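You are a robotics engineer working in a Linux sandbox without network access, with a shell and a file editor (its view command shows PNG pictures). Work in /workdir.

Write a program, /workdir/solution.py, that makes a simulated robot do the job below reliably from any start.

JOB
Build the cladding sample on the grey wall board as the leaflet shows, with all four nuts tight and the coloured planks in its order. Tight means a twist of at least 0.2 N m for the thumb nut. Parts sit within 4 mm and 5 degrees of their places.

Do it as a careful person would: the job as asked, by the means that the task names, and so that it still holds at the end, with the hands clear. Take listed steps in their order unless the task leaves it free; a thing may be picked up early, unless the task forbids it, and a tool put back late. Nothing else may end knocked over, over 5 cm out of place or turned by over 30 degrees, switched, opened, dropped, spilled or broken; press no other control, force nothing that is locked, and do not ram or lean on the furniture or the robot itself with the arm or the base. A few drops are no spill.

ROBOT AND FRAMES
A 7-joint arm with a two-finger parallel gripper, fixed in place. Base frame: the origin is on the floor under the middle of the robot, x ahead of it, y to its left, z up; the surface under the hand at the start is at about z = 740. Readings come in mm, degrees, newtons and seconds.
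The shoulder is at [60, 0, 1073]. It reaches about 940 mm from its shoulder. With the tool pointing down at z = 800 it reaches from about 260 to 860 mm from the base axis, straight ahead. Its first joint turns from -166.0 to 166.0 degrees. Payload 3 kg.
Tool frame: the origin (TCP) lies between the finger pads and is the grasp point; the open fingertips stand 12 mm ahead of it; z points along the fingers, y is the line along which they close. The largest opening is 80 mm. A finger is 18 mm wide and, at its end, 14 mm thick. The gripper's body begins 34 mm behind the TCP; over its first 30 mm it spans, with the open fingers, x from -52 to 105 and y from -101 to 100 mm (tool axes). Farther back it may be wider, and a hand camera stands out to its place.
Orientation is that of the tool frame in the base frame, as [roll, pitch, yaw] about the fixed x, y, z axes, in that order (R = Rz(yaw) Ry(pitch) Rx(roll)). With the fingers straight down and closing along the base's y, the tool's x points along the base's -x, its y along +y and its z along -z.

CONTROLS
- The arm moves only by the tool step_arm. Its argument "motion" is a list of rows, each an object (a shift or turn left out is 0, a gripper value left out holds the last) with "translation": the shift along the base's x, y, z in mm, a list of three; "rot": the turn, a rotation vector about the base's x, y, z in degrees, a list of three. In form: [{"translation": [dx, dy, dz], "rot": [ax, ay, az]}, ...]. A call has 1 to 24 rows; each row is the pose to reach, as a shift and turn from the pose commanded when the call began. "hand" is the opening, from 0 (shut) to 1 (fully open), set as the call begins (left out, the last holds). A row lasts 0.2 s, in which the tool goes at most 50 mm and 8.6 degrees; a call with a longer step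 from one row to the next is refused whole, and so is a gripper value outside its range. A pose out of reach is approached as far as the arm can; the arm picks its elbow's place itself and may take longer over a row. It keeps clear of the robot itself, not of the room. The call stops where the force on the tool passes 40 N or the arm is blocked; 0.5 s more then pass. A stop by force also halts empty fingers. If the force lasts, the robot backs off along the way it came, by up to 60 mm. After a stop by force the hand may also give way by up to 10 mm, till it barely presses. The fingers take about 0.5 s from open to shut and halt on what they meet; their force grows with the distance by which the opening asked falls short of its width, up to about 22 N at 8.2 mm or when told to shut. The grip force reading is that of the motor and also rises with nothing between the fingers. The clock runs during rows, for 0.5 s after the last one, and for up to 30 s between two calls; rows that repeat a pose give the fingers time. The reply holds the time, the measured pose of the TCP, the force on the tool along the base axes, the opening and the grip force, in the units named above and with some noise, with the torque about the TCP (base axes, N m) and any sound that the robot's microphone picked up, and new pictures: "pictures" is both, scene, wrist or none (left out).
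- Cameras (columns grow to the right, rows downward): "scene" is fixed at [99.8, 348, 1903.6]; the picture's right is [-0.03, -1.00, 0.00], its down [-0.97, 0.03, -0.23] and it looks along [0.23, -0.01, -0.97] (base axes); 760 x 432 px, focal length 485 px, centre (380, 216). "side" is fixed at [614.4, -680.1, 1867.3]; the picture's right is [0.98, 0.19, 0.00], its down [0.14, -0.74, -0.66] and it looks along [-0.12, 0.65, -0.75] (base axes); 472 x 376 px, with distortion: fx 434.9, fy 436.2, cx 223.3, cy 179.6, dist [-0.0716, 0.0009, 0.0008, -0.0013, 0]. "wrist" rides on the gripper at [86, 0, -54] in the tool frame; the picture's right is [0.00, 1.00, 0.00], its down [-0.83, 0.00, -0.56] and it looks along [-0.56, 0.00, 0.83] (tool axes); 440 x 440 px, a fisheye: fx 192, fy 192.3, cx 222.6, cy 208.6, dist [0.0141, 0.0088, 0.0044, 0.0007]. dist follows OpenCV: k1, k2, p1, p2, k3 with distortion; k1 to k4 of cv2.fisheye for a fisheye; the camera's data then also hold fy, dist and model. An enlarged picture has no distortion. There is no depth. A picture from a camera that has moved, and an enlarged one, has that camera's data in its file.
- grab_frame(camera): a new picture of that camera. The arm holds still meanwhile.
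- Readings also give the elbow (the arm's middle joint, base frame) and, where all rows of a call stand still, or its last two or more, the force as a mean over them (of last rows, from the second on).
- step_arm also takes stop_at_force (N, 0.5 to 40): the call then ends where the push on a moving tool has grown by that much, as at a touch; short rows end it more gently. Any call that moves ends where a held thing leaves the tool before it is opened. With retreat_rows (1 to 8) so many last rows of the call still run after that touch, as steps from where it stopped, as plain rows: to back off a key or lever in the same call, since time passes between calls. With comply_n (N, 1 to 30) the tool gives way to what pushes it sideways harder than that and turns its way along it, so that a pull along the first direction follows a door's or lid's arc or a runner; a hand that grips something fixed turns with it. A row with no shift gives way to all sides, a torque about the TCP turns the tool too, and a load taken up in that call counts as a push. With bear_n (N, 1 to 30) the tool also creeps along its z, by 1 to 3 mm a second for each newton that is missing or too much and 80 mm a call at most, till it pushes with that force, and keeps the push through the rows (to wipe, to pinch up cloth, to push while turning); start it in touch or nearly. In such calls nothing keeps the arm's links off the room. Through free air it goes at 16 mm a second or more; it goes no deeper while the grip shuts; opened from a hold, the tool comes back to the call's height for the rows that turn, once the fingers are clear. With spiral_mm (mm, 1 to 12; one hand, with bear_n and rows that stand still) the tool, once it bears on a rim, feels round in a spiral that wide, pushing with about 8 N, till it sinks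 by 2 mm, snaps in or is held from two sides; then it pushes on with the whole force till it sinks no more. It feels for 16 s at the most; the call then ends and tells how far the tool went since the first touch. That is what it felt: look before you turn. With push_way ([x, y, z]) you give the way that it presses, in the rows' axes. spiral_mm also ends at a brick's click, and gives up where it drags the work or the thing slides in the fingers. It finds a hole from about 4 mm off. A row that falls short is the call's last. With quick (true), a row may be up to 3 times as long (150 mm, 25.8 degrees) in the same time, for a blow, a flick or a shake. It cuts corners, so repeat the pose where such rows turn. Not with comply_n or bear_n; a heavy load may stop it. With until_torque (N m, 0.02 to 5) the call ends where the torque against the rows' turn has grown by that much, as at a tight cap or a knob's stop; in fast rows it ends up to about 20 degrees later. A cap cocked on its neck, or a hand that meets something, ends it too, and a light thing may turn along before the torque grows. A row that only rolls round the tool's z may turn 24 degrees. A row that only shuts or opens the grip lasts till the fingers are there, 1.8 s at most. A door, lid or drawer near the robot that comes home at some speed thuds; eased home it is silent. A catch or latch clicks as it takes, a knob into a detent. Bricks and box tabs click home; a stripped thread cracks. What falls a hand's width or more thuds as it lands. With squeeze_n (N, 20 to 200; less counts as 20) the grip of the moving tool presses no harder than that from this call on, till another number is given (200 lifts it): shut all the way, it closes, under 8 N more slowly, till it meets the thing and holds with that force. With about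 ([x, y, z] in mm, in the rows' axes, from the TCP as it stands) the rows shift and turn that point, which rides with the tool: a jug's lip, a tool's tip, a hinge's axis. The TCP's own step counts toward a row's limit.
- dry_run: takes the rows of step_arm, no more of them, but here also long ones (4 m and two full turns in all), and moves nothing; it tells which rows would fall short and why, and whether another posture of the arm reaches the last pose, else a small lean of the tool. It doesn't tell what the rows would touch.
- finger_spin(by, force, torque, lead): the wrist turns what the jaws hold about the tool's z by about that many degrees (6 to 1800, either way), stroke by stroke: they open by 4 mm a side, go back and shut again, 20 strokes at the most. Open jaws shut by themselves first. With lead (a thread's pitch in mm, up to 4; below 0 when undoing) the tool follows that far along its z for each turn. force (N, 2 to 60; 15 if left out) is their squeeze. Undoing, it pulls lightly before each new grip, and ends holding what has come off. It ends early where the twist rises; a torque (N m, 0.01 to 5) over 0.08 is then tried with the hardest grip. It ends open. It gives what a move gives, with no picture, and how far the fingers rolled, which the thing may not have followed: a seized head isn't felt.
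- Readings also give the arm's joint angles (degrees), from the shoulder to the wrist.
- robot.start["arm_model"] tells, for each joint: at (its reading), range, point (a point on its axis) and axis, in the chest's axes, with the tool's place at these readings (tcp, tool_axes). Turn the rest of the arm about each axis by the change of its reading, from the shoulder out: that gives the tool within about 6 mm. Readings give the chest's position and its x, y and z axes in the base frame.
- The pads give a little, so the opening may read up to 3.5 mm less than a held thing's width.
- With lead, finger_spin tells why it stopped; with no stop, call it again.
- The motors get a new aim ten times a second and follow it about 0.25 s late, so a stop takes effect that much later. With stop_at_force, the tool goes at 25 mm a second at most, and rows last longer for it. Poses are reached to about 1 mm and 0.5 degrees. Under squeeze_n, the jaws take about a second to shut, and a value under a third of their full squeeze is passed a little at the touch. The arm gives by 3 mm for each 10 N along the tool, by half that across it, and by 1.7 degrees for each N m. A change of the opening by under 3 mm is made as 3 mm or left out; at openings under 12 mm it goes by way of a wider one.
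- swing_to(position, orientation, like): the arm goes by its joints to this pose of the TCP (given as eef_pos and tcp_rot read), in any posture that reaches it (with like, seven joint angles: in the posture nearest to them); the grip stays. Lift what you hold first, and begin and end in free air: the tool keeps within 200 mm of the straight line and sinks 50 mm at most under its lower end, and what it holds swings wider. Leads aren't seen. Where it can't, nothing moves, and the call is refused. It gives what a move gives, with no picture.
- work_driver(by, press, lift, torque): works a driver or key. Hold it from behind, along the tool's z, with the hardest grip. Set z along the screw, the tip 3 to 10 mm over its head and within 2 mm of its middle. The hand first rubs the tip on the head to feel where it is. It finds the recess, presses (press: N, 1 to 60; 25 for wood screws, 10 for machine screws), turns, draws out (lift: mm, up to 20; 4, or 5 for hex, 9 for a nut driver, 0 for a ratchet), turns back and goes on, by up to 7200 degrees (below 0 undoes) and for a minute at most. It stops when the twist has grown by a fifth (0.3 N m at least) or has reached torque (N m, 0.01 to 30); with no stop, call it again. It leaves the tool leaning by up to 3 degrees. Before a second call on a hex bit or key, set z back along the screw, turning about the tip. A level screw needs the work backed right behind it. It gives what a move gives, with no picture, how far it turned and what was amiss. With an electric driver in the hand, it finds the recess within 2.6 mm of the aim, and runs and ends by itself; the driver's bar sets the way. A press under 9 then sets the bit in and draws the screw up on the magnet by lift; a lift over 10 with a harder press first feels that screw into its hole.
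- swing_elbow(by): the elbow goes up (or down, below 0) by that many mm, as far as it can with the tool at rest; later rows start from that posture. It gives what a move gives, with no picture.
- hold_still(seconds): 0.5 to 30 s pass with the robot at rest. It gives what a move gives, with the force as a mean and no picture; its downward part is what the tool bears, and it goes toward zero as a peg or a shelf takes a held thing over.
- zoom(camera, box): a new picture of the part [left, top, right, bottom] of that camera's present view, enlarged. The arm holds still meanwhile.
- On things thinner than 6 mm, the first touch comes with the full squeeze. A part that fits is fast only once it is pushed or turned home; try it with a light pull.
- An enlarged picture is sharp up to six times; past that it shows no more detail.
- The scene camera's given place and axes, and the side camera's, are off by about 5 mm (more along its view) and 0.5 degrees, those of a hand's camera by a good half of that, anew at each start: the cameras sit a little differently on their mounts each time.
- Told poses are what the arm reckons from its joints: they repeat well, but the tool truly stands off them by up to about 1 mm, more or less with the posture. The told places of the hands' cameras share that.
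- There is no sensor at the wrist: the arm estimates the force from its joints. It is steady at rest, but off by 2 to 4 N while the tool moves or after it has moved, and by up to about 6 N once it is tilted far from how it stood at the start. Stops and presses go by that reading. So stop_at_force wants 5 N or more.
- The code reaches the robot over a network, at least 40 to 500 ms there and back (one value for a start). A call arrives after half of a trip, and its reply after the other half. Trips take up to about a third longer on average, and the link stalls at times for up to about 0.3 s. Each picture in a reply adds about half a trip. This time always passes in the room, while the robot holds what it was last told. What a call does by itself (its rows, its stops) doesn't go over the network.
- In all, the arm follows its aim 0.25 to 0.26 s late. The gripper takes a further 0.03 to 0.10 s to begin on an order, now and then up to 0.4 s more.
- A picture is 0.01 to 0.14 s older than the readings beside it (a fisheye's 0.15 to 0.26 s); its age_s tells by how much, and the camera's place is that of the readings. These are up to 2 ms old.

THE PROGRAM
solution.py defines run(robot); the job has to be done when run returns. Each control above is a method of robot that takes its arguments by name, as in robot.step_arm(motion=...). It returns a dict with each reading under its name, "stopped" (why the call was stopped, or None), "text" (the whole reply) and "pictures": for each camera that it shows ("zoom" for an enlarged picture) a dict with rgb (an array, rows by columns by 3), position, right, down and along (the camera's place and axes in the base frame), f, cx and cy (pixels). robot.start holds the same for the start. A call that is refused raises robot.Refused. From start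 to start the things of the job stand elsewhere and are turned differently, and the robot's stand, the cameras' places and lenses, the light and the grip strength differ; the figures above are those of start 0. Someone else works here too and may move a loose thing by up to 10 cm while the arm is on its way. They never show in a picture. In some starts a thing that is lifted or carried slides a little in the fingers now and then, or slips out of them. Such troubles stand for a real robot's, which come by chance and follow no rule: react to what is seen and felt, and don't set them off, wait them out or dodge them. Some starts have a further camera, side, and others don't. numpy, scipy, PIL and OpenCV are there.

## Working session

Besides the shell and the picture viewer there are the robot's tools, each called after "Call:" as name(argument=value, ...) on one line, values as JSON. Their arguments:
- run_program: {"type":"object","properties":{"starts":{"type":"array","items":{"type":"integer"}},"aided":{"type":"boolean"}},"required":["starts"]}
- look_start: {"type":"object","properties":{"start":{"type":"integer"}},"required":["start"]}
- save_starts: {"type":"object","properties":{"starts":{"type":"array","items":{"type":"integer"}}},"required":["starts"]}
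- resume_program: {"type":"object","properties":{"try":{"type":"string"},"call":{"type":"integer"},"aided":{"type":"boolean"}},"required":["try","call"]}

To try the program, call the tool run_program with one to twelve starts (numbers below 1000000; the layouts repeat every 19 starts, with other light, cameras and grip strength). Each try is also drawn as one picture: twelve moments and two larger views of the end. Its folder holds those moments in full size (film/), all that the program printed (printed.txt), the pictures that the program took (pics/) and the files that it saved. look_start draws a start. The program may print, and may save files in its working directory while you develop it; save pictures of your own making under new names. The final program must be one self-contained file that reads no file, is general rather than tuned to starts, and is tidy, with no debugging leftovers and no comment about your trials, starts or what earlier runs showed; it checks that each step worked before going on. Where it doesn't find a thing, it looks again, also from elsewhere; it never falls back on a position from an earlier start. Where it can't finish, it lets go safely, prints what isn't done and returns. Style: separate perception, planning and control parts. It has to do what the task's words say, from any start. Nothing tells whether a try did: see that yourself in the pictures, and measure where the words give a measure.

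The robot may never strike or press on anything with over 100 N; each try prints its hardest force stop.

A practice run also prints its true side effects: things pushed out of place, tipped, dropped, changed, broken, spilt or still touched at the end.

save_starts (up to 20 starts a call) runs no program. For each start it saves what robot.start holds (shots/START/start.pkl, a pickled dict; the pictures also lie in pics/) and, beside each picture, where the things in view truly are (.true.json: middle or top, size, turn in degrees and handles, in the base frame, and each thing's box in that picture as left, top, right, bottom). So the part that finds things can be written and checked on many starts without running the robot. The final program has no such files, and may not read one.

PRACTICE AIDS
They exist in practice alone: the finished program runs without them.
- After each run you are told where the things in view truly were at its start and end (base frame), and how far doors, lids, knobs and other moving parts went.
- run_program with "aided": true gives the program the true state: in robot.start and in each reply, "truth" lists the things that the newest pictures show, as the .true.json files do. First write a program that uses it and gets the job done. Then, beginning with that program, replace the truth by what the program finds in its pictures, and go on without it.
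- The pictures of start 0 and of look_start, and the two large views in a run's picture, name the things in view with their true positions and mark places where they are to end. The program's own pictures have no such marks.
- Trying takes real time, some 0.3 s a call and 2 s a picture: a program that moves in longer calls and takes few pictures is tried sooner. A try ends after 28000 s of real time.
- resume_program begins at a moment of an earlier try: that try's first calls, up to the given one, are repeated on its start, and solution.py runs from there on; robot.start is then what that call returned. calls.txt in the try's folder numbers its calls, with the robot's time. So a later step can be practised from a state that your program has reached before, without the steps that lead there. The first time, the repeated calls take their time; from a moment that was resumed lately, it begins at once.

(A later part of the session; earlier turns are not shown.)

Call:
run_program(starts=[86,87,88,89,90,91,92,93,94,95,96,97])

```text
start 86: the program ran to its end; ended at 1440 s after 961 calls; force stops 0; side effects: none; picture: runs/042_start86/film.png
truly, at the start (base frame, mm): wall board middle [506.0, 347.0, 767.0], turned -45.0 degrees; thermal pad middle [210.0, 414.0, 745.0], turned 116.0 degrees; wall bracket middle [45.0, 536.0, 764.0], turned -176.0 degrees; thermal pad middle [123.0, 470.0, 745.0], turned 56.0 degrees; wall bracket middle [207.0, 539.0, 764.0], turned -13.0 degrees; thermal pad middle [388.0, 577.0, 745.0], turned 102.0 degrees; wall bracket middle [255.0, 665.0, 764.0], turned -158.0 degrees; thermal pad middle [237.0, 321.0, 745.0], turned 16.0 degrees; wall bracket middle [428.0, 687.0, 764.0], turned -53.0 degrees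; insulation slab middle [768.0, -25.0, 760.0], turned 44.0 degrees; carrier rail middle [369.0, 465.0, 752.0], turned 44.0 degrees; carrier rail middle [635.0, 202.0, 752.0], turned 45.0 degrees; white plank middle [721.0, 119.0, 750.0], turned -41.0 degrees; green plank middle [592.0, 7.0, 750.0], turned -27.0 degrees; red plank middle [897.0, 197.0, 750.0], turned -60.0 degrees; black plank middle [669.0, 65.0, 750.0], turned -48.0 degrees
truly, at the end (base frame, mm): wall board middle [511.0, 348.0, 767.0], turned -45.0 degrees; thermal pad middle [511.0, 221.0, 765.0], turned 136.0 degrees; wall bracket middle [521.0, 231.0, 794.0], turned 136.0 degrees; thermal pad middle [638.0, 347.0, 765.0], turned -46.0 degrees; wall bracket middle [501.0, 465.0, 794.0], turned -45.0 degrees; thermal pad middle [384.0, 350.0, 765.0], turned 135.0 degrees; wall bracket middle [394.0, 359.0, 794.0], turned 135.0 degrees; thermal pad middle [511.0, 475.0, 765.0], turned -45.0 degrees; wall bracket middle [628.0, 337.0, 794.0], turned -46.0 degrees; insulation slab middle [511.0, 349.0, 780.0], turned 135.0 degrees; carrier rail middle [479.0, 316.0, 822.0], turned -45.0 degrees; carrier rail middle [542.0, 380.0, 822.0], turned 135.0 degrees; white plank middle [441.0, 419.0, 830.0], turned -135.0 degrees; green plank middle [487.0, 373.0, 830.0], turned 45.0 degrees; red plank middle [534.0, 325.0, 830.0], turned 45.0 degrees; black plank middle [581.0, 277.0, 830.0], turned 46.0 degrees

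start 87: the program ran to its end; ended at 1358 s after 746 calls; force stops 0; side effects: none; picture: runs/042_start87/film.png
truly, at the start (base frame, mm): wall board middle [521.0, 377.0, 767.0], turned -43.0 degrees; thermal pad middle [198.0, 560.0, 745.0], turned -175.0 degrees; wall bracket middle [136.0, 490.0, 764.0], turned 11.0 degrees; thermal pad middle [301.0, 289.0, 745.0], turned -55.0 degrees; wall bracket middle [262.0, 758.0, 764.0], turned -26.0 degrees; thermal pad middle [329.0, 543.0, 745.0], turned -38.0 degrees; wall bracket middle [248.0, 625.0, 764.0], turned 58.0 degrees; thermal pad middle [395.0, 627.0, 745.0], turned 90.0 degrees; wall bracket middle [490.0, 776.0, 764.0], turned -50.0 degrees; insulation slab middle [810.0, -46.0, 760.0], turned 51.0 degrees; carrier rail middle [350.0, 467.0, 752.0], turned 45.0 degrees; carrier rail middle [641.0, 221.0, 752.0], turned 47.0 degrees; white plank middle [711.0, 121.0, 750.0], turned -51.0 degrees; green plank middle [619.0, -4.0, 750.0], turned -44.0 degrees; red plank middle [837.0, 242.0, 750.0], turned -84.0 degrees; black plank middle [666.0, 66.0, 750.0], turned -45.0 degrees
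truly, at the end (base frame, mm): wall board middle [520.0, 376.0, 767.0], turned -43.0 degrees; thermal pad middle [525.0, 250.0, 765.0], turned 137.0 degrees; wall bracket middle [504.0, 493.0, 794.0], turned -43.0 degrees; thermal pad middle [514.0, 503.0, 765.0], turned -43.0 degrees; wall bracket middle [534.0, 260.0, 794.0], turned 137.0 degrees; thermal pad middle [646.0, 381.0, 765.0], turned -43.0 degrees; wall bracket middle [637.0, 370.0, 794.0], turned -43.0 degrees; thermal pad middle [394.0, 372.0, 765.0], turned 137.0 degrees; wall bracket middle [402.0, 381.0, 794.0], turned 138.0 degrees; insulation slab middle [519.0, 376.0, 780.0], turned 137.0 degrees; carrier rail middle [488.0, 343.0, 822.0], turned 137.0 degrees; carrier rail middle [550.0, 409.0, 822.0], turned 137.0 degrees; white plank middle [446.0, 444.0, 830.0], turned -133.0 degrees; green plank middle [494.0, 399.0, 830.0], turned 47.0 degrees; red plank middle [543.0, 355.0, 830.0], turned -133.0 degrees; black plank middle [592.0, 310.0, 830.0], turned 47.0 degrees

start 88: the program ran to its end; ended at 219 s after 129 calls; force stops 0; side effects: none; picture: runs/042_start88/film.png
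truly, at the start (base frame, mm): wall board middle [442.0, 438.0, 767.0], turned -41.0 degrees; thermal pad middle [303.0, 282.0, 745.0], turned -12.0 degrees; wall bracket middle [-13.0, 602.0, 764.0], turned 138.0 degrees; thermal pad middle [153.0, 494.0, 745.0], turned 155.0 degrees; wall bracket middle [88.0, 544.0, 764.0], turned 107.0 degrees; thermal pad middle [182.0, 800.0, 745.0], turned -147.0 degrees; wall bracket middle [44.0, 676.0, 764.0], turned 32.0 degrees; thermal pad middle [348.0, 725.0, 745.0], turned -20.0 degrees; wall bracket middle [231.0, 674.0, 764.0], turned 131.0 degrees; insulation slab middle [705.0, 36.0, 760.0], turned 39.0 degrees; carrier rail middle [279.0, 538.0, 752.0], turned 45.0 degrees; carrier rail middle [584.0, 310.0, 752.0], turned 48.0 degrees; white plank middle [677.0, 214.0, 750.0], turned -42.0 degrees; green plank middle [535.0, 62.0, 750.0], turned -53.0 degrees; red plank middle [808.0, 336.0, 750.0], turned -140.0 degrees; black plank middle [594.0, 119.0, 750.0], turned -52.0 degrees
truly, at the end (base frame, mm): wall board middle [442.0, 438.0, 767.0], turned -41.0 degrees; thermal pad middle [432.0, 565.0, 765.0], turned -41.0 degrees; wall bracket middle [-13.0, 602.0, 764.0], turned 138.0 degrees; thermal pad middle [569.0, 447.0, 765.0], turned -41.0 degrees; wall bracket middle [88.0, 544.0, 764.0], turned 107.0 degrees; thermal pad middle [315.0, 430.0, 765.0], turned 139.0 degrees; wall bracket middle [44.0, 676.0, 764.0], turned 32.0 degrees; thermal pad middle [436.0, 764.0, 745.0], turned -18.0 degrees; wall bracket middle [231.0, 674.0, 764.0], turned 131.0 degrees; insulation slab middle [705.0, 36.0, 760.0], turned 39.0 degrees; carrier rail middle [279.0, 538.0, 752.0], turned 45.0 degrees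; carrier rail middle [584.0, 310.0, 752.0], turned 48.0 degrees; white plank middle [677.0, 214.0, 750.0], turned -42.0 degrees; green plank middle [535.0, 62.0, 750.0], turned -53.0 degrees; red plank middle [808.0, 336.0, 750.0], turned -140.0 degrees; black plank middle [594.0, 119.0, 750.0], turned -52.0 degrees
The job is not done: a pad lies where the hand cannot get at it. Not fitted: 1 x pad, 4 x bracket, 4 x thumb nut, 1 x slab, 2 x rail, 1 x white plank, 1 x green plank, 1 x red plank, 1 x black plank.

start 89: the program ran to its end; ended at 1303 s after 795 calls; force stops 0; side effects: none; picture: runs/042_start89/film.png
truly, at the start (base frame, mm): wall board middle [469.0, 358.0, 767.0], turned -45.0 degrees; thermal pad middle [135.0, 419.0, 745.0], turned 106.0 degrees; wall bracket middle [7.0, 506.0, 764.0], turned 159.0 degrees; thermal pad middle [209.0, 503.0, 745.0], turned -71.0 degrees; wall bracket middle [143.0, 705.0, 764.0], turned 83.0 degrees; thermal pad middle [100.0, 553.0, 745.0], turned 174.0 degrees; wall bracket middle [287.0, 581.0, 764.0], turned -31.0 degrees; thermal pad middle [361.0, 694.0, 745.0], turned -158.0 degrees; wall bracket middle [332.0, 810.0, 764.0], turned 88.0 degrees; insulation slab middle [788.0, 31.0, 760.0], turned -148.0 degrees; carrier rail middle [281.0, 446.0, 752.0], turned 46.0 degrees; carrier rail middle [568.0, 188.0, 752.0], turned 45.0 degrees; white plank middle [655.0, 127.0, 750.0], turned -45.0 degrees; green plank middle [575.0, -61.0, 750.0], turned 154.0 degrees; red plank middle [780.0, 269.0, 750.0], turned -33.0 degrees; black plank middle [600.0, 70.0, 750.0], turned -44.0 degrees
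truly, at the end (base frame, mm): wall board middle [469.0, 358.0, 767.0], turned -45.0 degrees; thermal pad middle [342.0, 360.0, 765.0], turned 135.0 degrees; wall bracket middle [352.0, 369.0, 794.0], turned 134.0 degrees; thermal pad middle [469.0, 485.0, 765.0], turned -45.0 degrees; wall bracket middle [585.0, 348.0, 794.0], turned -45.0 degrees; thermal pad middle [469.0, 232.0, 765.0], turned 135.0 degrees; wall bracket middle [459.0, 475.0, 794.0], turned -45.0 degrees; thermal pad middle [595.0, 357.0, 765.0], turned -45.0 degrees; wall bracket middle [479.0, 242.0, 794.0], turned 135.0 degrees; insulation slab middle [469.0, 359.0, 780.0], turned -45.0 degrees; carrier rail middle [502.0, 390.0, 822.0], turned -45.0 degrees; carrier rail middle [437.0, 326.0, 822.0], turned 135.0 degrees; white plank middle [399.0, 428.0, 830.0], turned -135.0 degrees; green plank middle [446.0, 382.0, 830.0], turned -135.0 degrees; red plank middle [492.0, 335.0, 830.0], turned -135.0 degrees; black plank middle [539.0, 287.0, 830.0], turned 45.0 degrees

start 90: the program ran to its end; ended at 1343 s after 839 calls; force stops 0; side effects: none; picture: runs/042_start90/film.png
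truly, at the start (base frame, mm): wall board middle [392.0, 414.0, 767.0], turned -135.0 degrees; thermal pad middle [236.0, 617.0, 745.0], turned -39.0 degrees; wall bracket middle [-14.0, 506.0, 764.0], turned 158.0 degrees; thermal pad middle [91.0, 832.0, 745.0], turned -115.0 degrees; wall bracket middle [69.0, 580.0, 764.0], turned 33.0 degrees; thermal pad middle [267.0, 711.0, 745.0], turned -121.0 degrees; wall bracket middle [123.0, 656.0, 764.0], turned -151.0 degrees; thermal pad middle [206.0, 788.0, 745.0], turned 167.0 degrees; wall bracket middle [352.0, 795.0, 764.0], turned 16.0 degrees; insulation slab middle [676.0, 51.0, 760.0], turned 36.0 degrees; carrier rail middle [238.0, 491.0, 752.0], turned 41.0 degrees; carrier rail middle [493.0, 269.0, 752.0], turned 45.0 degrees; white plank middle [584.0, 203.0, 750.0], turned -49.0 degrees; green plank middle [462.0, 75.0, 750.0], turned -37.0 degrees; red plank middle [672.0, 275.0, 750.0], turned -35.0 degrees; black plank middle [537.0, 139.0, 750.0], turned -44.0 degrees
truly, at the end (base frame, mm): wall board middle [392.0, 414.0, 767.0], turned -135.0 degrees; thermal pad middle [266.0, 413.0, 765.0], turned 45.0 degrees; wall bracket middle [275.0, 404.0, 794.0], turned 45.0 degrees; thermal pad middle [392.0, 287.0, 765.0], turned -135.0 degrees; wall bracket middle [403.0, 531.0, 794.0], turned 45.0 degrees; wall bracket middle [509.0, 424.0, 794.0], turned -135.0 degrees; wall bracket middle [382.0, 297.0, 794.0], turned -135.0 degrees; insulation slab middle [392.0, 414.0, 780.0], turned 45.0 degrees; carrier rail middle [360.0, 446.0, 822.0], turned -135.0 degrees; carrier rail middle [424.0, 382.0, 822.0], turned 45.0 degrees; white plank middle [463.0, 485.0, 830.0], turned 135.0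 degrees; green plank middle [416.0, 439.0, 830.0], turned -45.0 degrees; red plank middle [370.0, 392.0, 830.0], turned -45.0 degrees; black plank middle [322.0, 344.0, 830.0], turned -45.0 degrees; thumb nut middle [386.0, 547.0, 782.0], turned 149.0 degrees; thumb nut middle [525.0, 408.0, 782.0], turned -103.0 degrees

start 91: the program ran to its end; ended at 1459 s after 812 calls; force stops 0; side effects: none; picture: runs/042_start91/film.png
truly, at the start (base frame, mm): wall board middle [443.0, 366.0, 767.0], turned -43.0 degrees; thermal pad middle [125.0, 442.0, 745.0], turned -40.0 degrees; wall bracket middle [-5.0, 517.0, 764.0], turned -150.0 degrees; thermal pad middle [269.0, 692.0, 745.0], turned 117.0 degrees; wall bracket middle [103.0, 539.0, 764.0], turned -59.0 degrees; thermal pad middle [301.0, 608.0, 745.0], turned -142.0 degrees; wall bracket middle [95.0, 654.0, 764.0], turned 105.0 degrees; thermal pad middle [203.0, 578.0, 745.0], turned -165.0 degrees; wall bracket middle [253.0, 802.0, 764.0], turned -122.0 degrees; insulation slab middle [867.0, 51.0, 760.0], turned 37.0 degrees; carrier rail middle [279.0, 467.0, 752.0], turned 45.0 degrees; carrier rail middle [573.0, 217.0, 752.0], turned 47.0 degrees; white plank middle [682.0, 87.0, 750.0], turned -45.0 degrees; green plank middle [558.0, -14.0, 750.0], turned -43.0 degrees; red plank middle [844.0, 320.0, 750.0], turned 127.0 degrees; black plank middle [582.0, 72.0, 750.0], turned -50.0 degrees
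truly, at the end (base frame, mm): wall board middle [443.0, 365.0, 767.0], turned -43.0 degrees; thermal pad middle [437.0, 492.0, 765.0], turned -43.0 degrees; wall bracket middle [325.0, 372.0, 794.0], turned 137.0 degrees; wall bracket middle [428.0, 481.0, 794.0], turned -43.0 degrees; thermal pad middle [448.0, 239.0, 765.0], turned 137.0 degrees; wall bracket middle [457.0, 249.0, 794.0], turned 137.0 degrees; thermal pad middle [317.0, 361.0, 765.0], turned 137.0 degrees; wall bracket middle [559.0, 360.0, 794.0], turned -43.0 degrees; insulation slab middle [443.0, 366.0, 780.0], turned 137.0 degrees; carrier rail middle [473.0, 399.0, 822.0], turned 137.0 degrees; carrier rail middle [412.0, 333.0, 822.0], turned 137.0 degrees; white plank middle [370.0, 435.0, 830.0], turned -133.0 degrees; green plank middle [418.0, 390.0, 830.0], turned 47.0 degrees; red plank middle [466.0, 344.0, 830.0], turned 47.0 degrees; black plank middle [516.0, 299.0, 830.0], turned 47.0 degrees; thumb nut middle [442.0, 232.0, 782.0], turned -171.0 degrees

start 92: the program ran to its end; ended at 1679 s after 1021 calls; force stops 0; side effects: none; picture: runs/042_start92/film.png
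truly, at the start (base frame, mm): wall board middle [517.0, 349.0, 767.0], turned -45.0 degrees; thermal pad middle [227.0, 428.0, 745.0], turned -43.0 degrees; wall bracket middle [88.0, 558.0, 764.0], turned 94.0 degrees; thermal pad middle [164.0, 464.0, 745.0], turned 148.0 degrees; wall bracket middle [295.0, 613.0, 764.0], turned -48.0 degrees; thermal pad middle [280.0, 497.0, 745.0], turned -35.0 degrees; wall bracket middle [191.0, 696.0, 764.0], turned -4.0 degrees; thermal pad middle [435.0, 656.0, 745.0], turned 109.0 degrees; wall bracket middle [371.0, 788.0, 764.0], turned -174.0 degrees; insulation slab middle [814.0, -11.0, 760.0], turned 43.0 degrees; carrier rail middle [338.0, 451.0, 752.0], turned 44.0 degrees; carrier rail middle [624.0, 199.0, 752.0], turned 43.0 degrees; white plank middle [714.0, 130.0, 750.0], turned -34.0 degrees; green plank middle [584.0, 4.0, 750.0], turned -65.0 degrees; red plank middle [861.0, 240.0, 750.0], turned -105.0 degrees; black plank middle [671.0, 59.0, 750.0], turned -42.0 degrees
truly, at the end (base frame, mm): wall board middle [517.0, 348.0, 767.0], turned -45.0 degrees; thermal pad middle [643.0, 347.0, 765.0], turned -46.0 degrees; wall bracket middle [633.0, 337.0, 794.0], turned -46.0 degrees; thermal pad middle [390.0, 350.0, 765.0], turned 134.0 degrees; wall bracket middle [508.0, 465.0, 794.0], turned -45.0 degrees; thermal pad middle [517.0, 475.0, 765.0], turned -45.0 degrees; wall bracket middle [400.0, 360.0, 794.0], turned 134.0 degrees; thermal pad middle [516.0, 221.0, 765.0], turned 135.0 degrees; wall bracket middle [526.0, 232.0, 794.0], turned 135.0 degrees; insulation slab middle [517.0, 348.0, 780.0], turned 135.0 degrees; carrier rail middle [485.0, 317.0, 822.0], turned -46.0 degrees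; carrier rail middle [548.0, 380.0, 822.0], turned 135.0 degrees; white plank middle [446.0, 420.0, 830.0], turned -135.0 degrees; green plank middle [493.0, 373.0, 830.0], turned 45.0 degrees; red plank middle [539.0, 326.0, 830.0], turned -135.0 degrees; black plank middle [586.0, 278.0, 830.0], turned 45.0 degrees

start 93: the program ran to its end; ended at 1469 s after 947 calls; force stops 0; side effects: none; picture: runs/042_start93/film.png
truly, at the start (base frame, mm): wall board middle [462.0, 440.0, 767.0], turned -51.0 degrees; thermal pad middle [108.0, 457.0, 745.0], turned -58.0 degrees; wall bracket middle [59.0, 545.0, 764.0], turned 63.0 degrees; thermal pad middle [-55.0, 624.0, 745.0], turned -27.0 degrees; wall bracket middle [88.0, 649.0, 764.0], turned 12.0 degrees; thermal pad middle [230.0, 575.0, 745.0], turned -77.0 degrees; wall bracket middle [208.0, 688.0, 764.0], turned -50.0 degrees; thermal pad middle [321.0, 666.0, 745.0], turned 144.0 degrees; wall bracket middle [293.0, 824.0, 764.0], turned 176.0 degrees; insulation slab middle [797.0, 120.0, 760.0], turned 47.0 degrees; carrier rail middle [290.0, 536.0, 752.0], turned 45.0 degrees; carrier rail middle [558.0, 258.0, 752.0], turned 42.0 degrees; white plank middle [653.0, 197.0, 750.0], turned -42.0 degrees; green plank middle [526.0, 64.0, 750.0], turned -35.0 degrees; red plank middle [771.0, 334.0, 750.0], turned -47.0 degrees; black plank middle [599.0, 130.0, 750.0], turned -45.0 degrees
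truly, at the end (base frame, mm): wall board middle [462.0, 440.0, 767.0], turned -51.0 degrees; thermal pad middle [474.0, 566.0, 765.0], turned -51.0 degrees; wall bracket middle [464.0, 557.0, 794.0], turned -51.0 degrees; thermal pad middle [336.0, 453.0, 765.0], turned 129.0 degrees; wall bracket middle [577.0, 417.0, 794.0], turned -51.0 degrees; thermal pad middle [587.0, 426.0, 765.0], turned -51.0 degrees; wall bracket middle [460.0, 322.0, 794.0], turned 130.0 degrees; thermal pad middle [449.0, 314.0, 765.0], turned 129.0 degrees; wall bracket middle [347.0, 462.0, 795.0], turned 129.0 degrees; insulation slab middle [461.0, 439.0, 780.0], turned 129.0 degrees; carrier rail middle [497.0, 468.0, 822.0], turned -51.0 degrees; carrier rail middle [427.0, 412.0, 822.0], turned 129.0 degrees; white plank middle [399.0, 518.0, 830.0], turned -142.0 degrees; green plank middle [441.0, 467.0, 830.0], turned 39.0 degrees; red plank middle [482.0, 415.0, 830.0], turned 39.0 degrees; black plank middle [524.0, 363.0, 830.0], turned 39.0 degrees

start 94: the program ran to its end; ended at 1569 s after 936 calls; force stops 1, the hardest at 40 N; side effects: none; picture: runs/042_start94/film.png
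truly, at the start (base frame, mm): wall board middle [715.0, 2.0, 767.0], turned -88.0 degrees; thermal pad middle [614.0, 346.0, 745.0], turned 87.0 degrees; wall bracket middle [516.0, 297.0, 764.0], turned 138.0 degrees; thermal pad middle [622.0, 269.0, 745.0], turned -87.0 degrees; wall bracket middle [538.0, 443.0, 764.0], turned 33.0 degrees; thermal pad middle [771.0, 251.0, 745.0], turned -95.0 degrees; wall bracket middle [742.0, 442.0, 764.0], turned 62.0 degrees; thermal pad middle [867.0, 336.0, 745.0], turned 123.0 degrees; wall bracket middle [768.0, 334.0, 764.0], turned 90.0 degrees; insulation slab middle [581.0, -494.0, 760.0], turned 159.0 degrees; carrier rail middle [678.0, 183.0, 752.0], turned 0.0 degrees; carrier rail middle [671.0, -203.0, 752.0], turned -8.0 degrees; white plank middle [720.0, -324.0, 750.0], turned -91.0 degrees; green plank middle [523.0, -327.0, 750.0], turned -81.0 degrees; red plank middle [826.0, -344.0, 750.0], turned -88.0 degrees; black plank middle [625.0, -329.0, 750.0], turned -84.0 degrees
truly, at the end (base frame, mm): wall board middle [715.0, 1.0, 767.0], turned -88.0 degrees; thermal pad middle [624.0, 88.0, 765.0], turned 92.0 degrees; wall bracket middle [637.0, 88.0, 794.0], turned 91.0 degrees; thermal pad middle [801.0, 94.0, 765.0], turned -88.0 degrees; wall bracket middle [794.0, -87.0, 794.0], turned -88.0 degrees; thermal pad middle [808.0, -86.0, 765.0], turned -88.0 degrees; wall bracket middle [644.0, -92.0, 794.0], turned 93.0 degrees; thermal pad middle [629.0, -92.0, 765.0], turned 92.0 degrees; wall bracket middle [787.0, 93.0, 794.0], turned -89.0 degrees; insulation slab middle [715.0, 0.0, 780.0], turned -88.0 degrees; carrier rail middle [671.0, -1.0, 822.0], turned 92.0 degrees; carrier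 rail middle [761.0, 2.0, 822.0], turned 92.0 degrees; white plank middle [712.0, 100.0, 830.0], turned -178.0 degrees; green plank middle [715.0, 34.0, 830.0], turned -178.0 degrees; red plank middle [717.0, -32.0, 830.0], turned 2.0 degrees; black plank middle [719.0, -99.0, 830.0], turned -178.0 degrees

start 95: the program ran to its end; ended at 1318 s after 753 calls; force stops 0; side effects: none; picture: runs/042_start95/film.png
truly, at the start (base frame, mm): wall board middle [454.0, 371.0, 767.0], turned -45.0 degrees; thermal pad middle [215.0, 516.0, 745.0], turned -14.0 degrees; wall bracket middle [127.0, 456.0, 764.0], turned -12.0 degrees; thermal pad middle [16.0, 616.0, 745.0], turned 151.0 degrees; wall bracket middle [332.0, 703.0, 764.0], turned -177.0 degrees; thermal pad middle [158.0, 725.0, 745.0], turned 119.0 degrees; wall bracket middle [91.0, 656.0, 764.0], turned 29.0 degrees; thermal pad middle [160.0, 585.0, 745.0], turned -117.0 degrees; wall bracket middle [268.0, 600.0, 764.0], turned 40.0 degrees; insulation slab middle [714.0, -63.0, 760.0], turned -116.0 degrees; carrier rail middle [257.0, 458.0, 752.0], turned 47.0 degrees; carrier rail middle [567.0, 203.0, 752.0], turned 48.0 degrees; white plank middle [655.0, 123.0, 750.0], turned -50.0 degrees; green plank middle [476.0, 20.0, 750.0], turned -52.0 degrees; red plank middle [734.0, 201.0, 750.0], turned 149.0 degrees; black plank middle [580.0, 60.0, 750.0], turned -41.0 degrees
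truly, at the end (base frame, mm): wall board middle [453.0, 370.0, 767.0], turned -45.0 degrees; thermal pad middle [453.0, 498.0, 765.0], turned -45.0 degrees; wall bracket middle [443.0, 488.0, 794.0], turned -45.0 degrees; thermal pad middle [454.0, 244.0, 765.0], turned 135.0 degrees; wall bracket middle [336.0, 381.0, 794.0], turned 135.0 degrees; thermal pad middle [579.0, 370.0, 765.0], turned -45.0 degrees; wall bracket middle [463.0, 254.0, 794.0], turned 136.0 degrees; thermal pad middle [326.0, 372.0, 765.0], turned 135.0 degrees; wall bracket middle [570.0, 360.0, 794.0], turned -45.0 degrees; insulation slab middle [453.0, 370.0, 780.0], turned -46.0 degrees; carrier rail middle [421.0, 338.0, 822.0], turned -45.0 degrees; carrier rail middle [484.0, 401.0, 822.0], turned 135.0 degrees; white plank middle [383.0, 441.0, 830.0], turned -135.0 degrees; green plank middle [429.0, 395.0, 830.0], turned 45.0 degrees; red plank middle [475.0, 347.0, 830.0], turned -135.0 degrees; black plank middle [522.0, 300.0, 830.0], turned 45.0 degrees

start 96: the program ran to its end; ended at 1494 s after 771 calls; force stops 0; side effects: none; picture: runs/042_start96/film.png
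truly, at the start (base frame, mm): wall board middle [460.0, 444.0, 767.0], turned -52.0 degrees; thermal pad middle [324.0, 671.0, 745.0], turned -81.0 degrees; wall bracket middle [29.0, 645.0, 764.0], turned -6.0 degrees; thermal pad middle [69.0, 486.0, 745.0], turned 6.0 degrees; wall bracket middle [163.0, 551.0, 764.0], turned -135.0 degrees; thermal pad middle [104.0, 727.0, 745.0], turned 157.0 degrees; wall bracket middle [178.0, 636.0, 764.0], turned -158.0 degrees; thermal pad middle [418.0, 763.0, 745.0], turned -145.0 degrees; wall bracket middle [304.0, 837.0, 764.0], turned 81.0 degrees; insulation slab middle [754.0, 66.0, 760.0], turned 35.0 degrees; carrier rail middle [279.0, 538.0, 752.0], turned 45.0 degrees; carrier rail middle [535.0, 244.0, 752.0], turned 46.0 degrees; white plank middle [657.0, 189.0, 750.0], turned -47.0 degrees; green plank middle [535.0, 94.0, 750.0], turned -49.0 degrees; red plank middle [771.0, 291.0, 750.0], turned -11.0 degrees; black plank middle [611.0, 124.0, 750.0], turned -43.0 degrees
truly, at the end (base frame, mm): wall board middle [460.0, 443.0, 767.0], turned -53.0 degrees; thermal pad middle [477.0, 569.0, 765.0], turned -52.0 degrees; wall bracket middle [466.0, 560.0, 794.0], turned -52.0 degrees; thermal pad middle [586.0, 426.0, 765.0], turned -53.0 degrees; wall bracket middle [455.0, 326.0, 794.0], turned 127.0 degrees; thermal pad middle [335.0, 461.0, 765.0], turned 127.0 degrees; wall bracket middle [575.0, 418.0, 794.0], turned -53.0 degrees; thermal pad middle [445.0, 318.0, 765.0], turned 127.0 degrees; wall bracket middle [346.0, 469.0, 794.0], turned 127.0 degrees; insulation slab middle [460.0, 443.0, 780.0], turned 127.0 degrees; carrier rail middle [497.0, 471.0, 822.0], turned 127.0 degrees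; carrier rail middle [425.0, 416.0, 822.0], turned 128.0 degrees; white plank middle [401.0, 523.0, 830.0], turned -143.0 degrees; green plank middle [440.0, 471.0, 830.0], turned 37.0 degrees; red plank middle [481.0, 418.0, 830.0], turned 37.0 degrees; black plank middle [522.0, 364.0, 830.0], turned 37.0 degrees

start 97: the program ran to its end; ended at 1419 s after 847 calls; force stops 0; side effects: none; picture: runs/042_start97/film.png
truly, at the start (base frame, mm): wall board middle [475.0, 389.0, 767.0], turned -43.0 degrees; thermal pad middle [224.0, 311.0, 745.0], turned -119.0 degrees; wall bracket middle [74.0, 527.0, 764.0], turned 115.0 degrees; thermal pad middle [237.0, 546.0, 745.0], turned -57.0 degrees; wall bracket middle [311.0, 809.0, 764.0], turned 8.0 degrees; thermal pad middle [344.0, 614.0, 745.0], turned 147.0 degrees; wall bracket middle [153.0, 422.0, 764.0], turned 27.0 degrees; thermal pad middle [297.0, 687.0, 745.0], turned 173.0 degrees; wall bracket middle [162.0, 620.0, 764.0], turned -116.0 degrees; insulation slab middle [707.0, 13.0, 760.0], turned 44.0 degrees; carrier rail middle [335.0, 524.0, 752.0], turned 45.0 degrees; carrier rail middle [556.0, 204.0, 752.0], turned 43.0 degrees; white plank middle [636.0, 126.0, 750.0], turned -39.0 degrees; green plank middle [572.0, 51.0, 750.0], turned -47.0 degrees; red plank middle [829.0, 295.0, 750.0], turned 8.0 degrees; black plank middle [832.0, 11.0, 750.0], turned -144.0 degrees
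truly, at the end (base frame, mm): wall board middle [473.0, 388.0, 767.0], turned -43.0 degrees; thermal pad middle [347.0, 385.0, 765.0], turned 137.0 degrees; wall bracket middle [356.0, 395.0, 794.0], turned 137.0 degrees; thermal pad middle [468.0, 515.0, 765.0], turned -43.0 degrees; wall bracket middle [591.0, 382.0, 794.0], turned -43.0 degrees; thermal pad middle [478.0, 261.0, 765.0], turned 137.0 degrees; wall bracket middle [459.0, 504.0, 794.0], turned -43.0 degrees; thermal pad middle [600.0, 392.0, 765.0], turned -43.0 degrees; wall bracket middle [487.0, 272.0, 794.0], turned 137.0 degrees; insulation slab middle [473.0, 388.0, 780.0], turned 137.0 degrees; carrier rail middle [443.0, 355.0, 822.0], turned -43.0 degrees; carrier rail middle [505.0, 421.0, 822.0], turned 137.0 degrees; white plank middle [401.0, 456.0, 830.0], turned -133.0 degrees; green plank middle [449.0, 411.0, 830.0], turned 47.0 degrees; red plank middle [497.0, 366.0, 830.0], turned -133.0 degrees; black plank middle [547.0, 320.0, 830.0], turned -133.0 degrees
```

```bash
uptime
```

```text
 22:54:23 up 15:12,  0 users,  load average: 0.04, 0.14, 0.21
```

View /workdir/runs/042_start88/film.png

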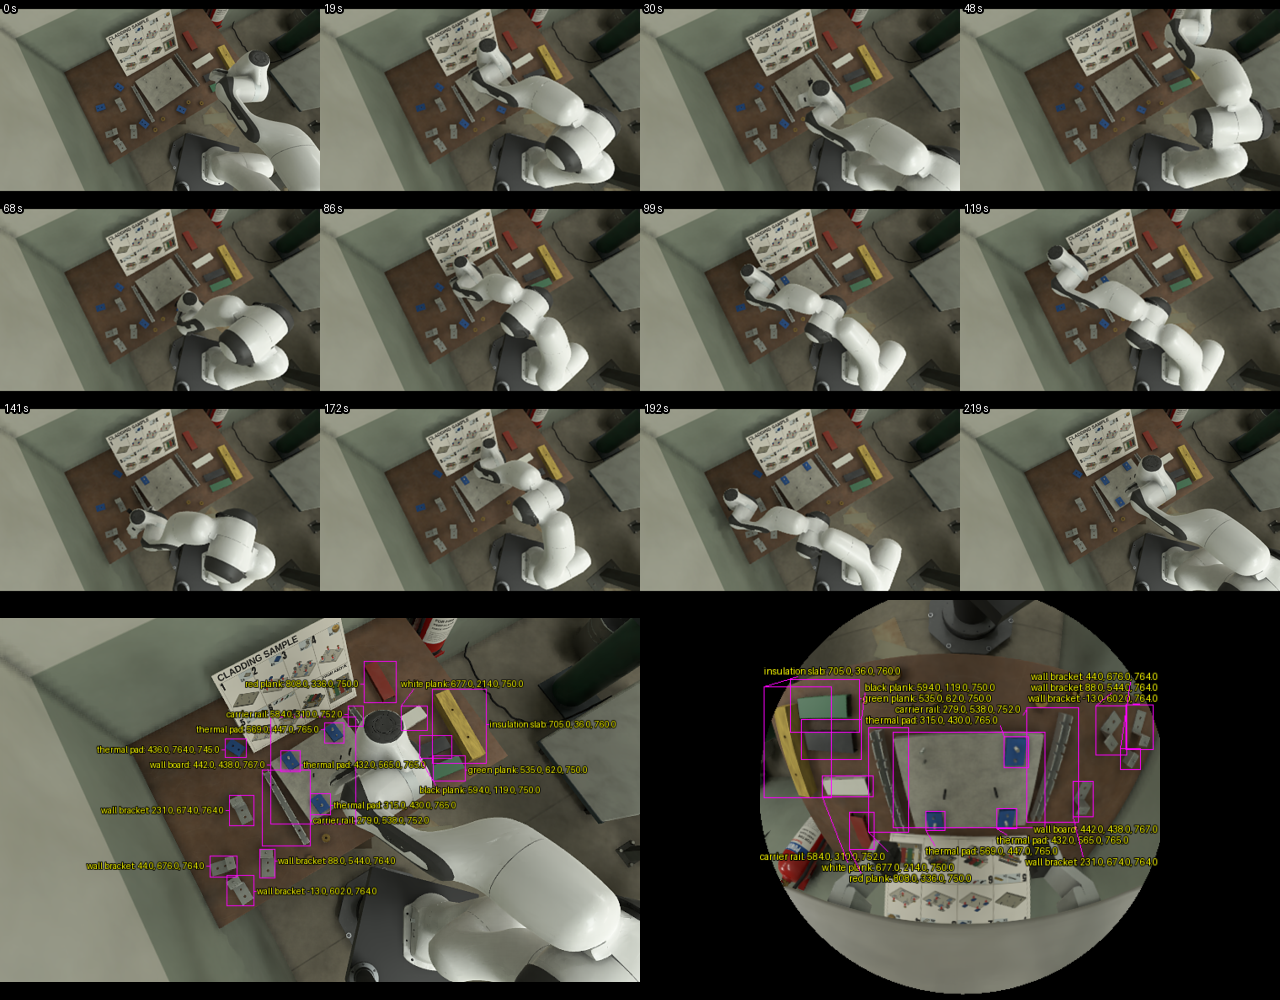

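```bash
cd /workdir && cat src/35_moves.py; cat runs/042_start88/calls.txt | tail -32 | tr '\n' ';'
```

```text
# ======================================================================================
# Planning: how to take hold of a part, and where to take it
# ======================================================================================

TILTS = {0: 0.0, 12: 0.6, -12: 0.9, 24: 2.0, -23: 2.4, 33: 3.0, -32: 3.6, 42: 4.5}
PRESS_TILTS = (0, 12, 22, 30, 37)
TIGHTEST = 1.5
NUT_OPENING = 32.0

# A grip's tool pose is in the base frame, and the held part's pose in the tool frame. The play is
# the room beside each open finger; the hand comes in from where it stands back by the stand-off.
Grip = namedtuple('Grip', 'tool held width play cost standoff', defaults=[25.0 * UP])
# A move takes a part to a target pose: a seat on the board, or (seat None) a spot on the table.
Move = namedtuple('Move', 'part grip target seat cost')
# A drag bears on a part with the shut fingers, in the grip's tool pose, and slides it along.
Drag = namedtuple('Drag', 'part grip slide cost')


def grips_on(part):
    """Grips on an upright part, none reaching below it, regardless of its neighbours."""
    floor = transform(part.pose, part.kind.shape.corners)[:, 2].min()
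    tips = block_corners(finger_blocks(0.0)[0])
    grips = []
    for point, closing, width, cost in part.kind.pinches:
        line = part.pose[:3, :3] @ direction(closing)
        for side, tilt in itertools.product((-90.0, 90.0), TILTS):
            tool = tool_pose(transform(part.pose, point), bearing(line) + side, tilt) @ shift(z=-5.0)
            tool = raised(tool, max(0.0, floor + 2.0 - transform(tool, tips)[:, 2].min()))
            grips.append(Grip(tool, inverse(tool) @ part.pose, width, None, cost + TILTS[tilt]))
    return within_reach(grips)


def within_reach(grips):
    loads = strain([grip.tool for grip in grips]) if grips else []
    return [grip._replace(cost=grip.cost + 2.0 * load ** 2)
            for grip, load in zip(grips, loads) if load <= 1.0]


def pin_pinch(bracket, tool):
    """The tool, turned as it is, with its fingertips astride the bracket's pin."""
    tool = moved_to(tool, transform(bracket, BRACKET_PIN) + 5.0 * UP) @ shift(z=-8.0)
    lowest = transform(tool, block_corners(finger_blocks(0.0)[0]))[:, 2].min()
    return raised(tool, transform(bracket, BRACKET_PIN)[2] + 2.0 - lowest)


def way_down(tool, standoff=25.0 * UP):
    return [shift(*offset) @ tool for offset in (
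        0.0 * standoff, 0.5 * standoff, standoff, standoff + 22.0 * UP, standoff + 45.0 * UP)]


def room_for(tool, width, obstacles, widest=6.0, standoff=25.0 * UP, least=TIGHTEST):
    """The best play for the open fingers at this pose, and what its tightness costs."""
    gap = Hand(width + 2 * widest).gap(way_down(tool, standoff), obstacles)
    play = float(np.clip((widest + gap) / 2, TIGHTEST, widest))
    if play < widest:
        narrower = Hand(width + 2 * play).gap(way_down(tool, standoff), obstacles)
        play, gap = (play, narrower) if narrower > gap + 0.1 else (widest, gap)
    room = min(gap, play)
    return play, (0.4 * max(0.0, 4.5 - room) ** 2 if room >= least else np.inf)


def free_grips(part, obstacles):
    """The grips for which the part's surroundings leave room, the best first."""
    grips, itself = [], Boxes([part.solid])
    for grip in grips_on(part):
        play, cost = room_for(grip.tool, grip.width, obstacles)
        if cost < np.inf and Boxes([(grip.tool, HAND_BODY)]).gap(itself) > 2.0:
            grips.append(grip._replace(play=play, cost=grip.cost + cost))
    return sorted(grips, key=lambda grip: grip.cost)


def turns_of(kind, pose):
    return [pose @ turn('z', 360.0 * i / kind.turns) for i in range(kind.turns)]


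def travel_cost(start, goal):
    return (distance(start, goal) + 2.0 * abs(twist_of(start) - twist_of(goal))) / 600.0


def plan_direct(bench, part, seats, obstacles, tool_now=None):
    """The best move that takes the part to one of the seats in one grip, or None."""
    options = []
    for grip, seat in itertools.product(free_grips(part, obstacles), seats):
        for target in turns_of(part.kind, bench.board @ seat):
            tool = target @ inverse(grip.held)
            if part.kind is not NUTS or tool[2, 2] < -0.999:
                cost = grip.cost + 0.5 * abs(twist_of(tool)) / 180.0
                cost += 0.0 if tool_now is None else travel_cost(tool_now, grip.tool)
                options.append((Move(part, grip, target, seat, cost), tool))
    loads = strain([tool for _, tool in options]) if options else []
    ranked = sorted(((move.cost + 3.0 * load ** 2, move, tool)
                     for (move, tool), load in zip(options, loads) if load <= 0.9), key=lambda o: o[0])
    best = Move(part, None, None, None, np.inf)
    for cost, move, tool in ranked:
        if cost >= best.cost:
            break
        cost += room_for(tool, move.grip.width, obstacles, 4.5, least=-0.5)[1]
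        best = move._replace(cost=cost) if cost < best.cost else best
    return best if best.grip else None


def spots_for(bench, part, grips, obstacles, lie=None, margin=24.0, good=lambda target: True, tests=40):
    """The best move that sets the part down on a good spot with a free margin round it, or None.
    The lie is the part's pose over the spot, but for a turn; it is upright if left out."""
    table, grips = bench.table, grips[:6]
    lie = turn('z', bearing(part.pose[:3, 0])) if lie is None else lie
    points = transform(table.pose, grid(table.half.max(), 30.0))
    radii = np.linalg.norm((points - SHOULDER)[:, :2], axis=1)
    points = points[table.holds(points, 45.0) & (radii > 330.0) & (radii < 770.0)]
    yaws = np.arange(-180.0, 180.0, 20.0)
    targets = np.array([flat(*point, yaw) @ lie for point in points for yaw in yaws])
    efforts = np.linalg.norm(points - part.pose[:3, 3], axis=1)[:, None] / 150.0 + np.abs(yaws) / 120.0
    tools = np.array([targets @ inverse(grip.held) for grip in grips])
    loads = strain(tools).reshape(len(tools), -1) if grips else np.zeros((0, len(targets)))
    costs = efforts.ravel() + 3.0 * loads ** 2 + np.array([grip.cost for grip in grips])[:, None]
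    costs[loads > 0.9] = np.inf
    refused = set()
    for index in np.argsort(costs, axis=None)[:8000]:
        which, spot = np.unravel_index(index, costs.shape)
        if costs[which, spot] == np.inf or not tests:
            break
        if spot in refused:
            continue
        grip, target = grips[which], targets[spot]
        if not _is_free(table, part.kind.shape, target, obstacles, margin):
            refused.add(spot)
        elif room_for(tools[which, spot], grip.width, obstacles, 4.5)[1] < 1.0:
            tests -= 1
            if good(target):
                return Move(part, grip, target, None, costs[which, spot])
            refused.add(spot)
    return None


def _is_free(table, shape, pose, obstacles, margin):
    level = flat(*pose[:2, 3], TABLE_Z, bearing(pose[:3, np.argmin(np.abs(pose[2, :2]))]))
    corners = transform(inverse(level) @ pose, shape.corners)
    low, high = corners.min(0), corners.max(0)
    space = (low[0] - margin, high[0] + margin, low[1] - margin, high[1] + margin, 1.0, high[2] + 30.0)
    return (table.holds(transform(pose, shape.corners), margin).all()
            and Boxes([(level, [space])]).gap(obstacles) > 0.0)


def plan_regrip(bench, part, seats):
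    """A move to a spot on the table from where the part can go straight to a seat."""
    obstacles = bench.obstacles(without=[part])

    def good(target):
        move = plan_direct(bench, Part(part.kind, target), seats, obstacles)
        return move is not None and move.cost < 5.0

    return spots_for(bench, part, free_grips(part, obstacles), obstacles, good=good)


def presses_on(part, obstacles):
    """Poses, as grips of no width, in which the shut fingertips bear on the part; the best first.
    Each comes with the point that it bears on."""
    tips = fingertip_corners(0.0)
    away, options = bearing(part.middle - SHOULDER), []
    for tilt, aside, roll in itertools.product(PRESS_TILTS, (0, -25, 25), range(0, 360, 30)):
        axes = turn('z', away + aside) @ turn('y', 180.0 - tilt) @ turn('z', roll - aside)
        corners = transform(axes, tips)
        lowest = corners[corners[:, 2] < corners[:, 2].min() + 1.0].mean(0)
        for point in transform(part.pose, np.reshape(part.kind.presses, (-1, 3))):
            cost = tilt / 30.0 + abs(axes[2, 1]) * 3.0 + np.linalg.norm(point - part.middle) / 60.0
            options.append((Grip(moved_to(axes, point - lowest), None, 0.0, 0.0, cost), point))
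    loads = strain([press.tool for press, _ in options]) if options else []
    options = [(press._replace(cost=press.cost + 3.0 * load ** 2), point)
               for (press, point), load in zip(options, loads) if load <= 1.0]
    hand, itself = Hand(0.0), Boxes([part.solid])
    clear = ((press, point) for press, point in sorted(options, key=lambda option: option[0].cost)
             if hand.gap(way_down(raised(press.tool, 5.0)), itself) > 4.0
             and hand.gap(way_down(press.tool), obstacles) > 5.0)
    return list(itertools.islice(clear, 25))


def along(pose, slide, count=9):
    return [shift(*part * slide) @ pose for part in np.linspace(0.0, 1.0, count)]


def stays_upright(part, point, slide):
    """Whether the part slides rather than tips over when it is dragged by this point."""
    centre = point + (point[2] - TABLE_Z) * (0.7 * unit(slide) - UP) + 3.0 * UP
    return blocks_hold(part.kind.shape.hull - (-3, 3, -3, 3, 0, 0),
                       transform(inverse(part.pose), [centre]))[0]


def plan_drag(bench, part, obstacles):
    """The best drag that takes the part to where it can be gripped better, or None."""
    presses, shape = presses_on(part, obstacles), part.kind.shape
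    present = min((grip.cost for grip in free_grips(part, obstacles)), default=np.inf)
    needed = min(Boxes([(raised(part.pose, 5.0), shape.hull)]).gap(obstacles), 8.0) - 0.5
    best = Drag(part, None, None, np.inf)
    for length, heading in itertools.product((35, 60, 90, 125, 170), range(0, 360, 15)) if presses else ():
        slide = length * direction(heading)
        swept = [(raised(pose, 5.0), shape.hull) for pose in along(part.pose, slide)]
        moved = Part(part.kind, shift(*slide) @ part.pose)
        effort = length / 70.0
        if (effort >= best.cost or Boxes(swept).gap(obstacles) < needed
                or not bench.table.holds(transform(moved.pose, shape.corners), 10.0).all()):
            continue
        grips = free_grips(moved, obstacles)
        for press, point in presses if grips and grips[0].cost < present - 1.0 else ():
            cost, tools = effort + grips[0].cost + press.cost, along(press.tool, slide)
            if cost >= best.cost:
                break
            if (stays_upright(part, point, slide) and strain(tools).max() <= 1.0
                    and Hand(0.0).gap(tools + way_down(tools[-1]), obstacles) > 5.0):
                best = Drag(part, press, slide, cost)
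    return best if best.grip else None


def spaces_wanted(bench, part):
    """The spaces that the ways of getting at the part would take up if it had no neighbours."""
    fixed = bench.obstacles(without=bench.loose)
    for grip in (free_grips if part.is_upright else free_holds)(part, fixed)[:8]:
        yield Hand(grip.width + 2 * grip.play).boxes(way_down(grip.tool, grip.standoff))
    drag = part.stands and plan_drag(bench, part, fixed)
    if drag:
        tools = along(drag.grip.tool, drag.slide)
        held = Part(part.kind, inverse(tools[0]) @ part.pose)
        yield Hand(FULL_OPENING, held).boxes(way_down(tools[0]) + tools + way_down(tools[-1]))


def plan_clearing(bench, part):
    """A move that takes away a neighbour which keeps the hand from the part."""
    for space in spaces_wanted(bench, part):
        for other in bench.loose:
            if other is part or not other.stands or space.gap(Boxes([other.solid])) > 8.0:
                continue
            obstacles = bench.obstacles(without=[other])
            move = spots_for(bench, other, free_grips(other, obstacles), obstacles, tests=1000,
                             good=lambda target: space.gap(Boxes([(target, other.kind.shape.hull)])) > 12.0)
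            move = move or plan_drag(bench, other, obstacles)
            if move:
                return move
    return None


def plan_move(bench, kind, seats, tool_now):
    """The next move or drag toward getting a part of this kind onto one of the seats, or None."""
    rescues = (plan_rescue(bench, part, seats if part.kind is kind else []) for part in bench.fallen())
    rescue = next(filter(None, rescues), None)
    if rescue:
        return rescue
    parts = sorted((part for part in bench.of_kind(kind) if part.stands),
                   key=lambda part: np.linalg.norm(part.middle - bench.hub))
    around = {part: bench.obstacles(without=[part]) for part in parts}
    direct = [plan_direct(bench, part, seats, around[part], tool_now) for part in parts]
    best = min(filter(None, direct), key=lambda move: move.cost, default=None)
    if best and best.cost < 7.0:
        return best
    regrips = (plan_regrip(bench, part, seats) for part in parts)
    drags = (plan_drag(bench, part, around[part]) for part in parts)
    clearings = (plan_clearing(bench, part) for part in parts + bench.fallen())
    return next(filter(None, itertools.chain(regrips, [best], drags, clearings)), None)


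def plan_strokes(axis, obstacles):
    """The yaws, from first to last, between which the hand can best turn a nut clockwise."""
    yaws = bearing(axis - SHOULDER) + np.arange(160.0, -71.0, -10.0)
    tools = [tool_pose(axis, yaw) for yaw in yaws]
    free = [load <= 0.9 and Hand(NUT_OPENING).gap([tool], obstacles) > 2.0
            for tool, load in zip(tools, strain(tools))]
    runs, count = ndimage.label(free)
    if not count:
        return None
    longest = yaws[runs == 1 + np.argmax(np.bincount(runs)[1:])]
    spare = max(0.0, longest[0] - longest[-1] - 180.0) / 2
    return longest[0] - spare, longest[-1] + spare
98 168.2 s step_arm;99 172.4 s step_arm;100 173.4 s step_arm;101 175.4 s step_arm;102 176.7 s step_arm;103 178.1 s step_arm;104 178.3 s zoom;105 182.2 s step_arm;106 183.2 s swing_to;107 184.2 s swing_to;108 185.3 s swing_to;109 185.5 s grab_frame;110 186.0 s zoom;111 187.4 s step_arm;112 190.1 s step_arm;113 192.0 s step_arm;114 193.4 s step_arm;115 194.8 s step_arm;116 195.9 s step_arm;117 200.2 s step_arm;118 200.4 s zoom;119 202.4 s step_arm;120 206.2 s step_arm;121 208.1 s step_arm;122 209.4 s step_arm;123 210.9 s step_arm;124 211.1 s zoom;125 213.2 s step_arm;126 214.7 s step_arm;127 216.4 s step_arm;128 217.9 s swing_to;129 219.2 s swing_to;
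```

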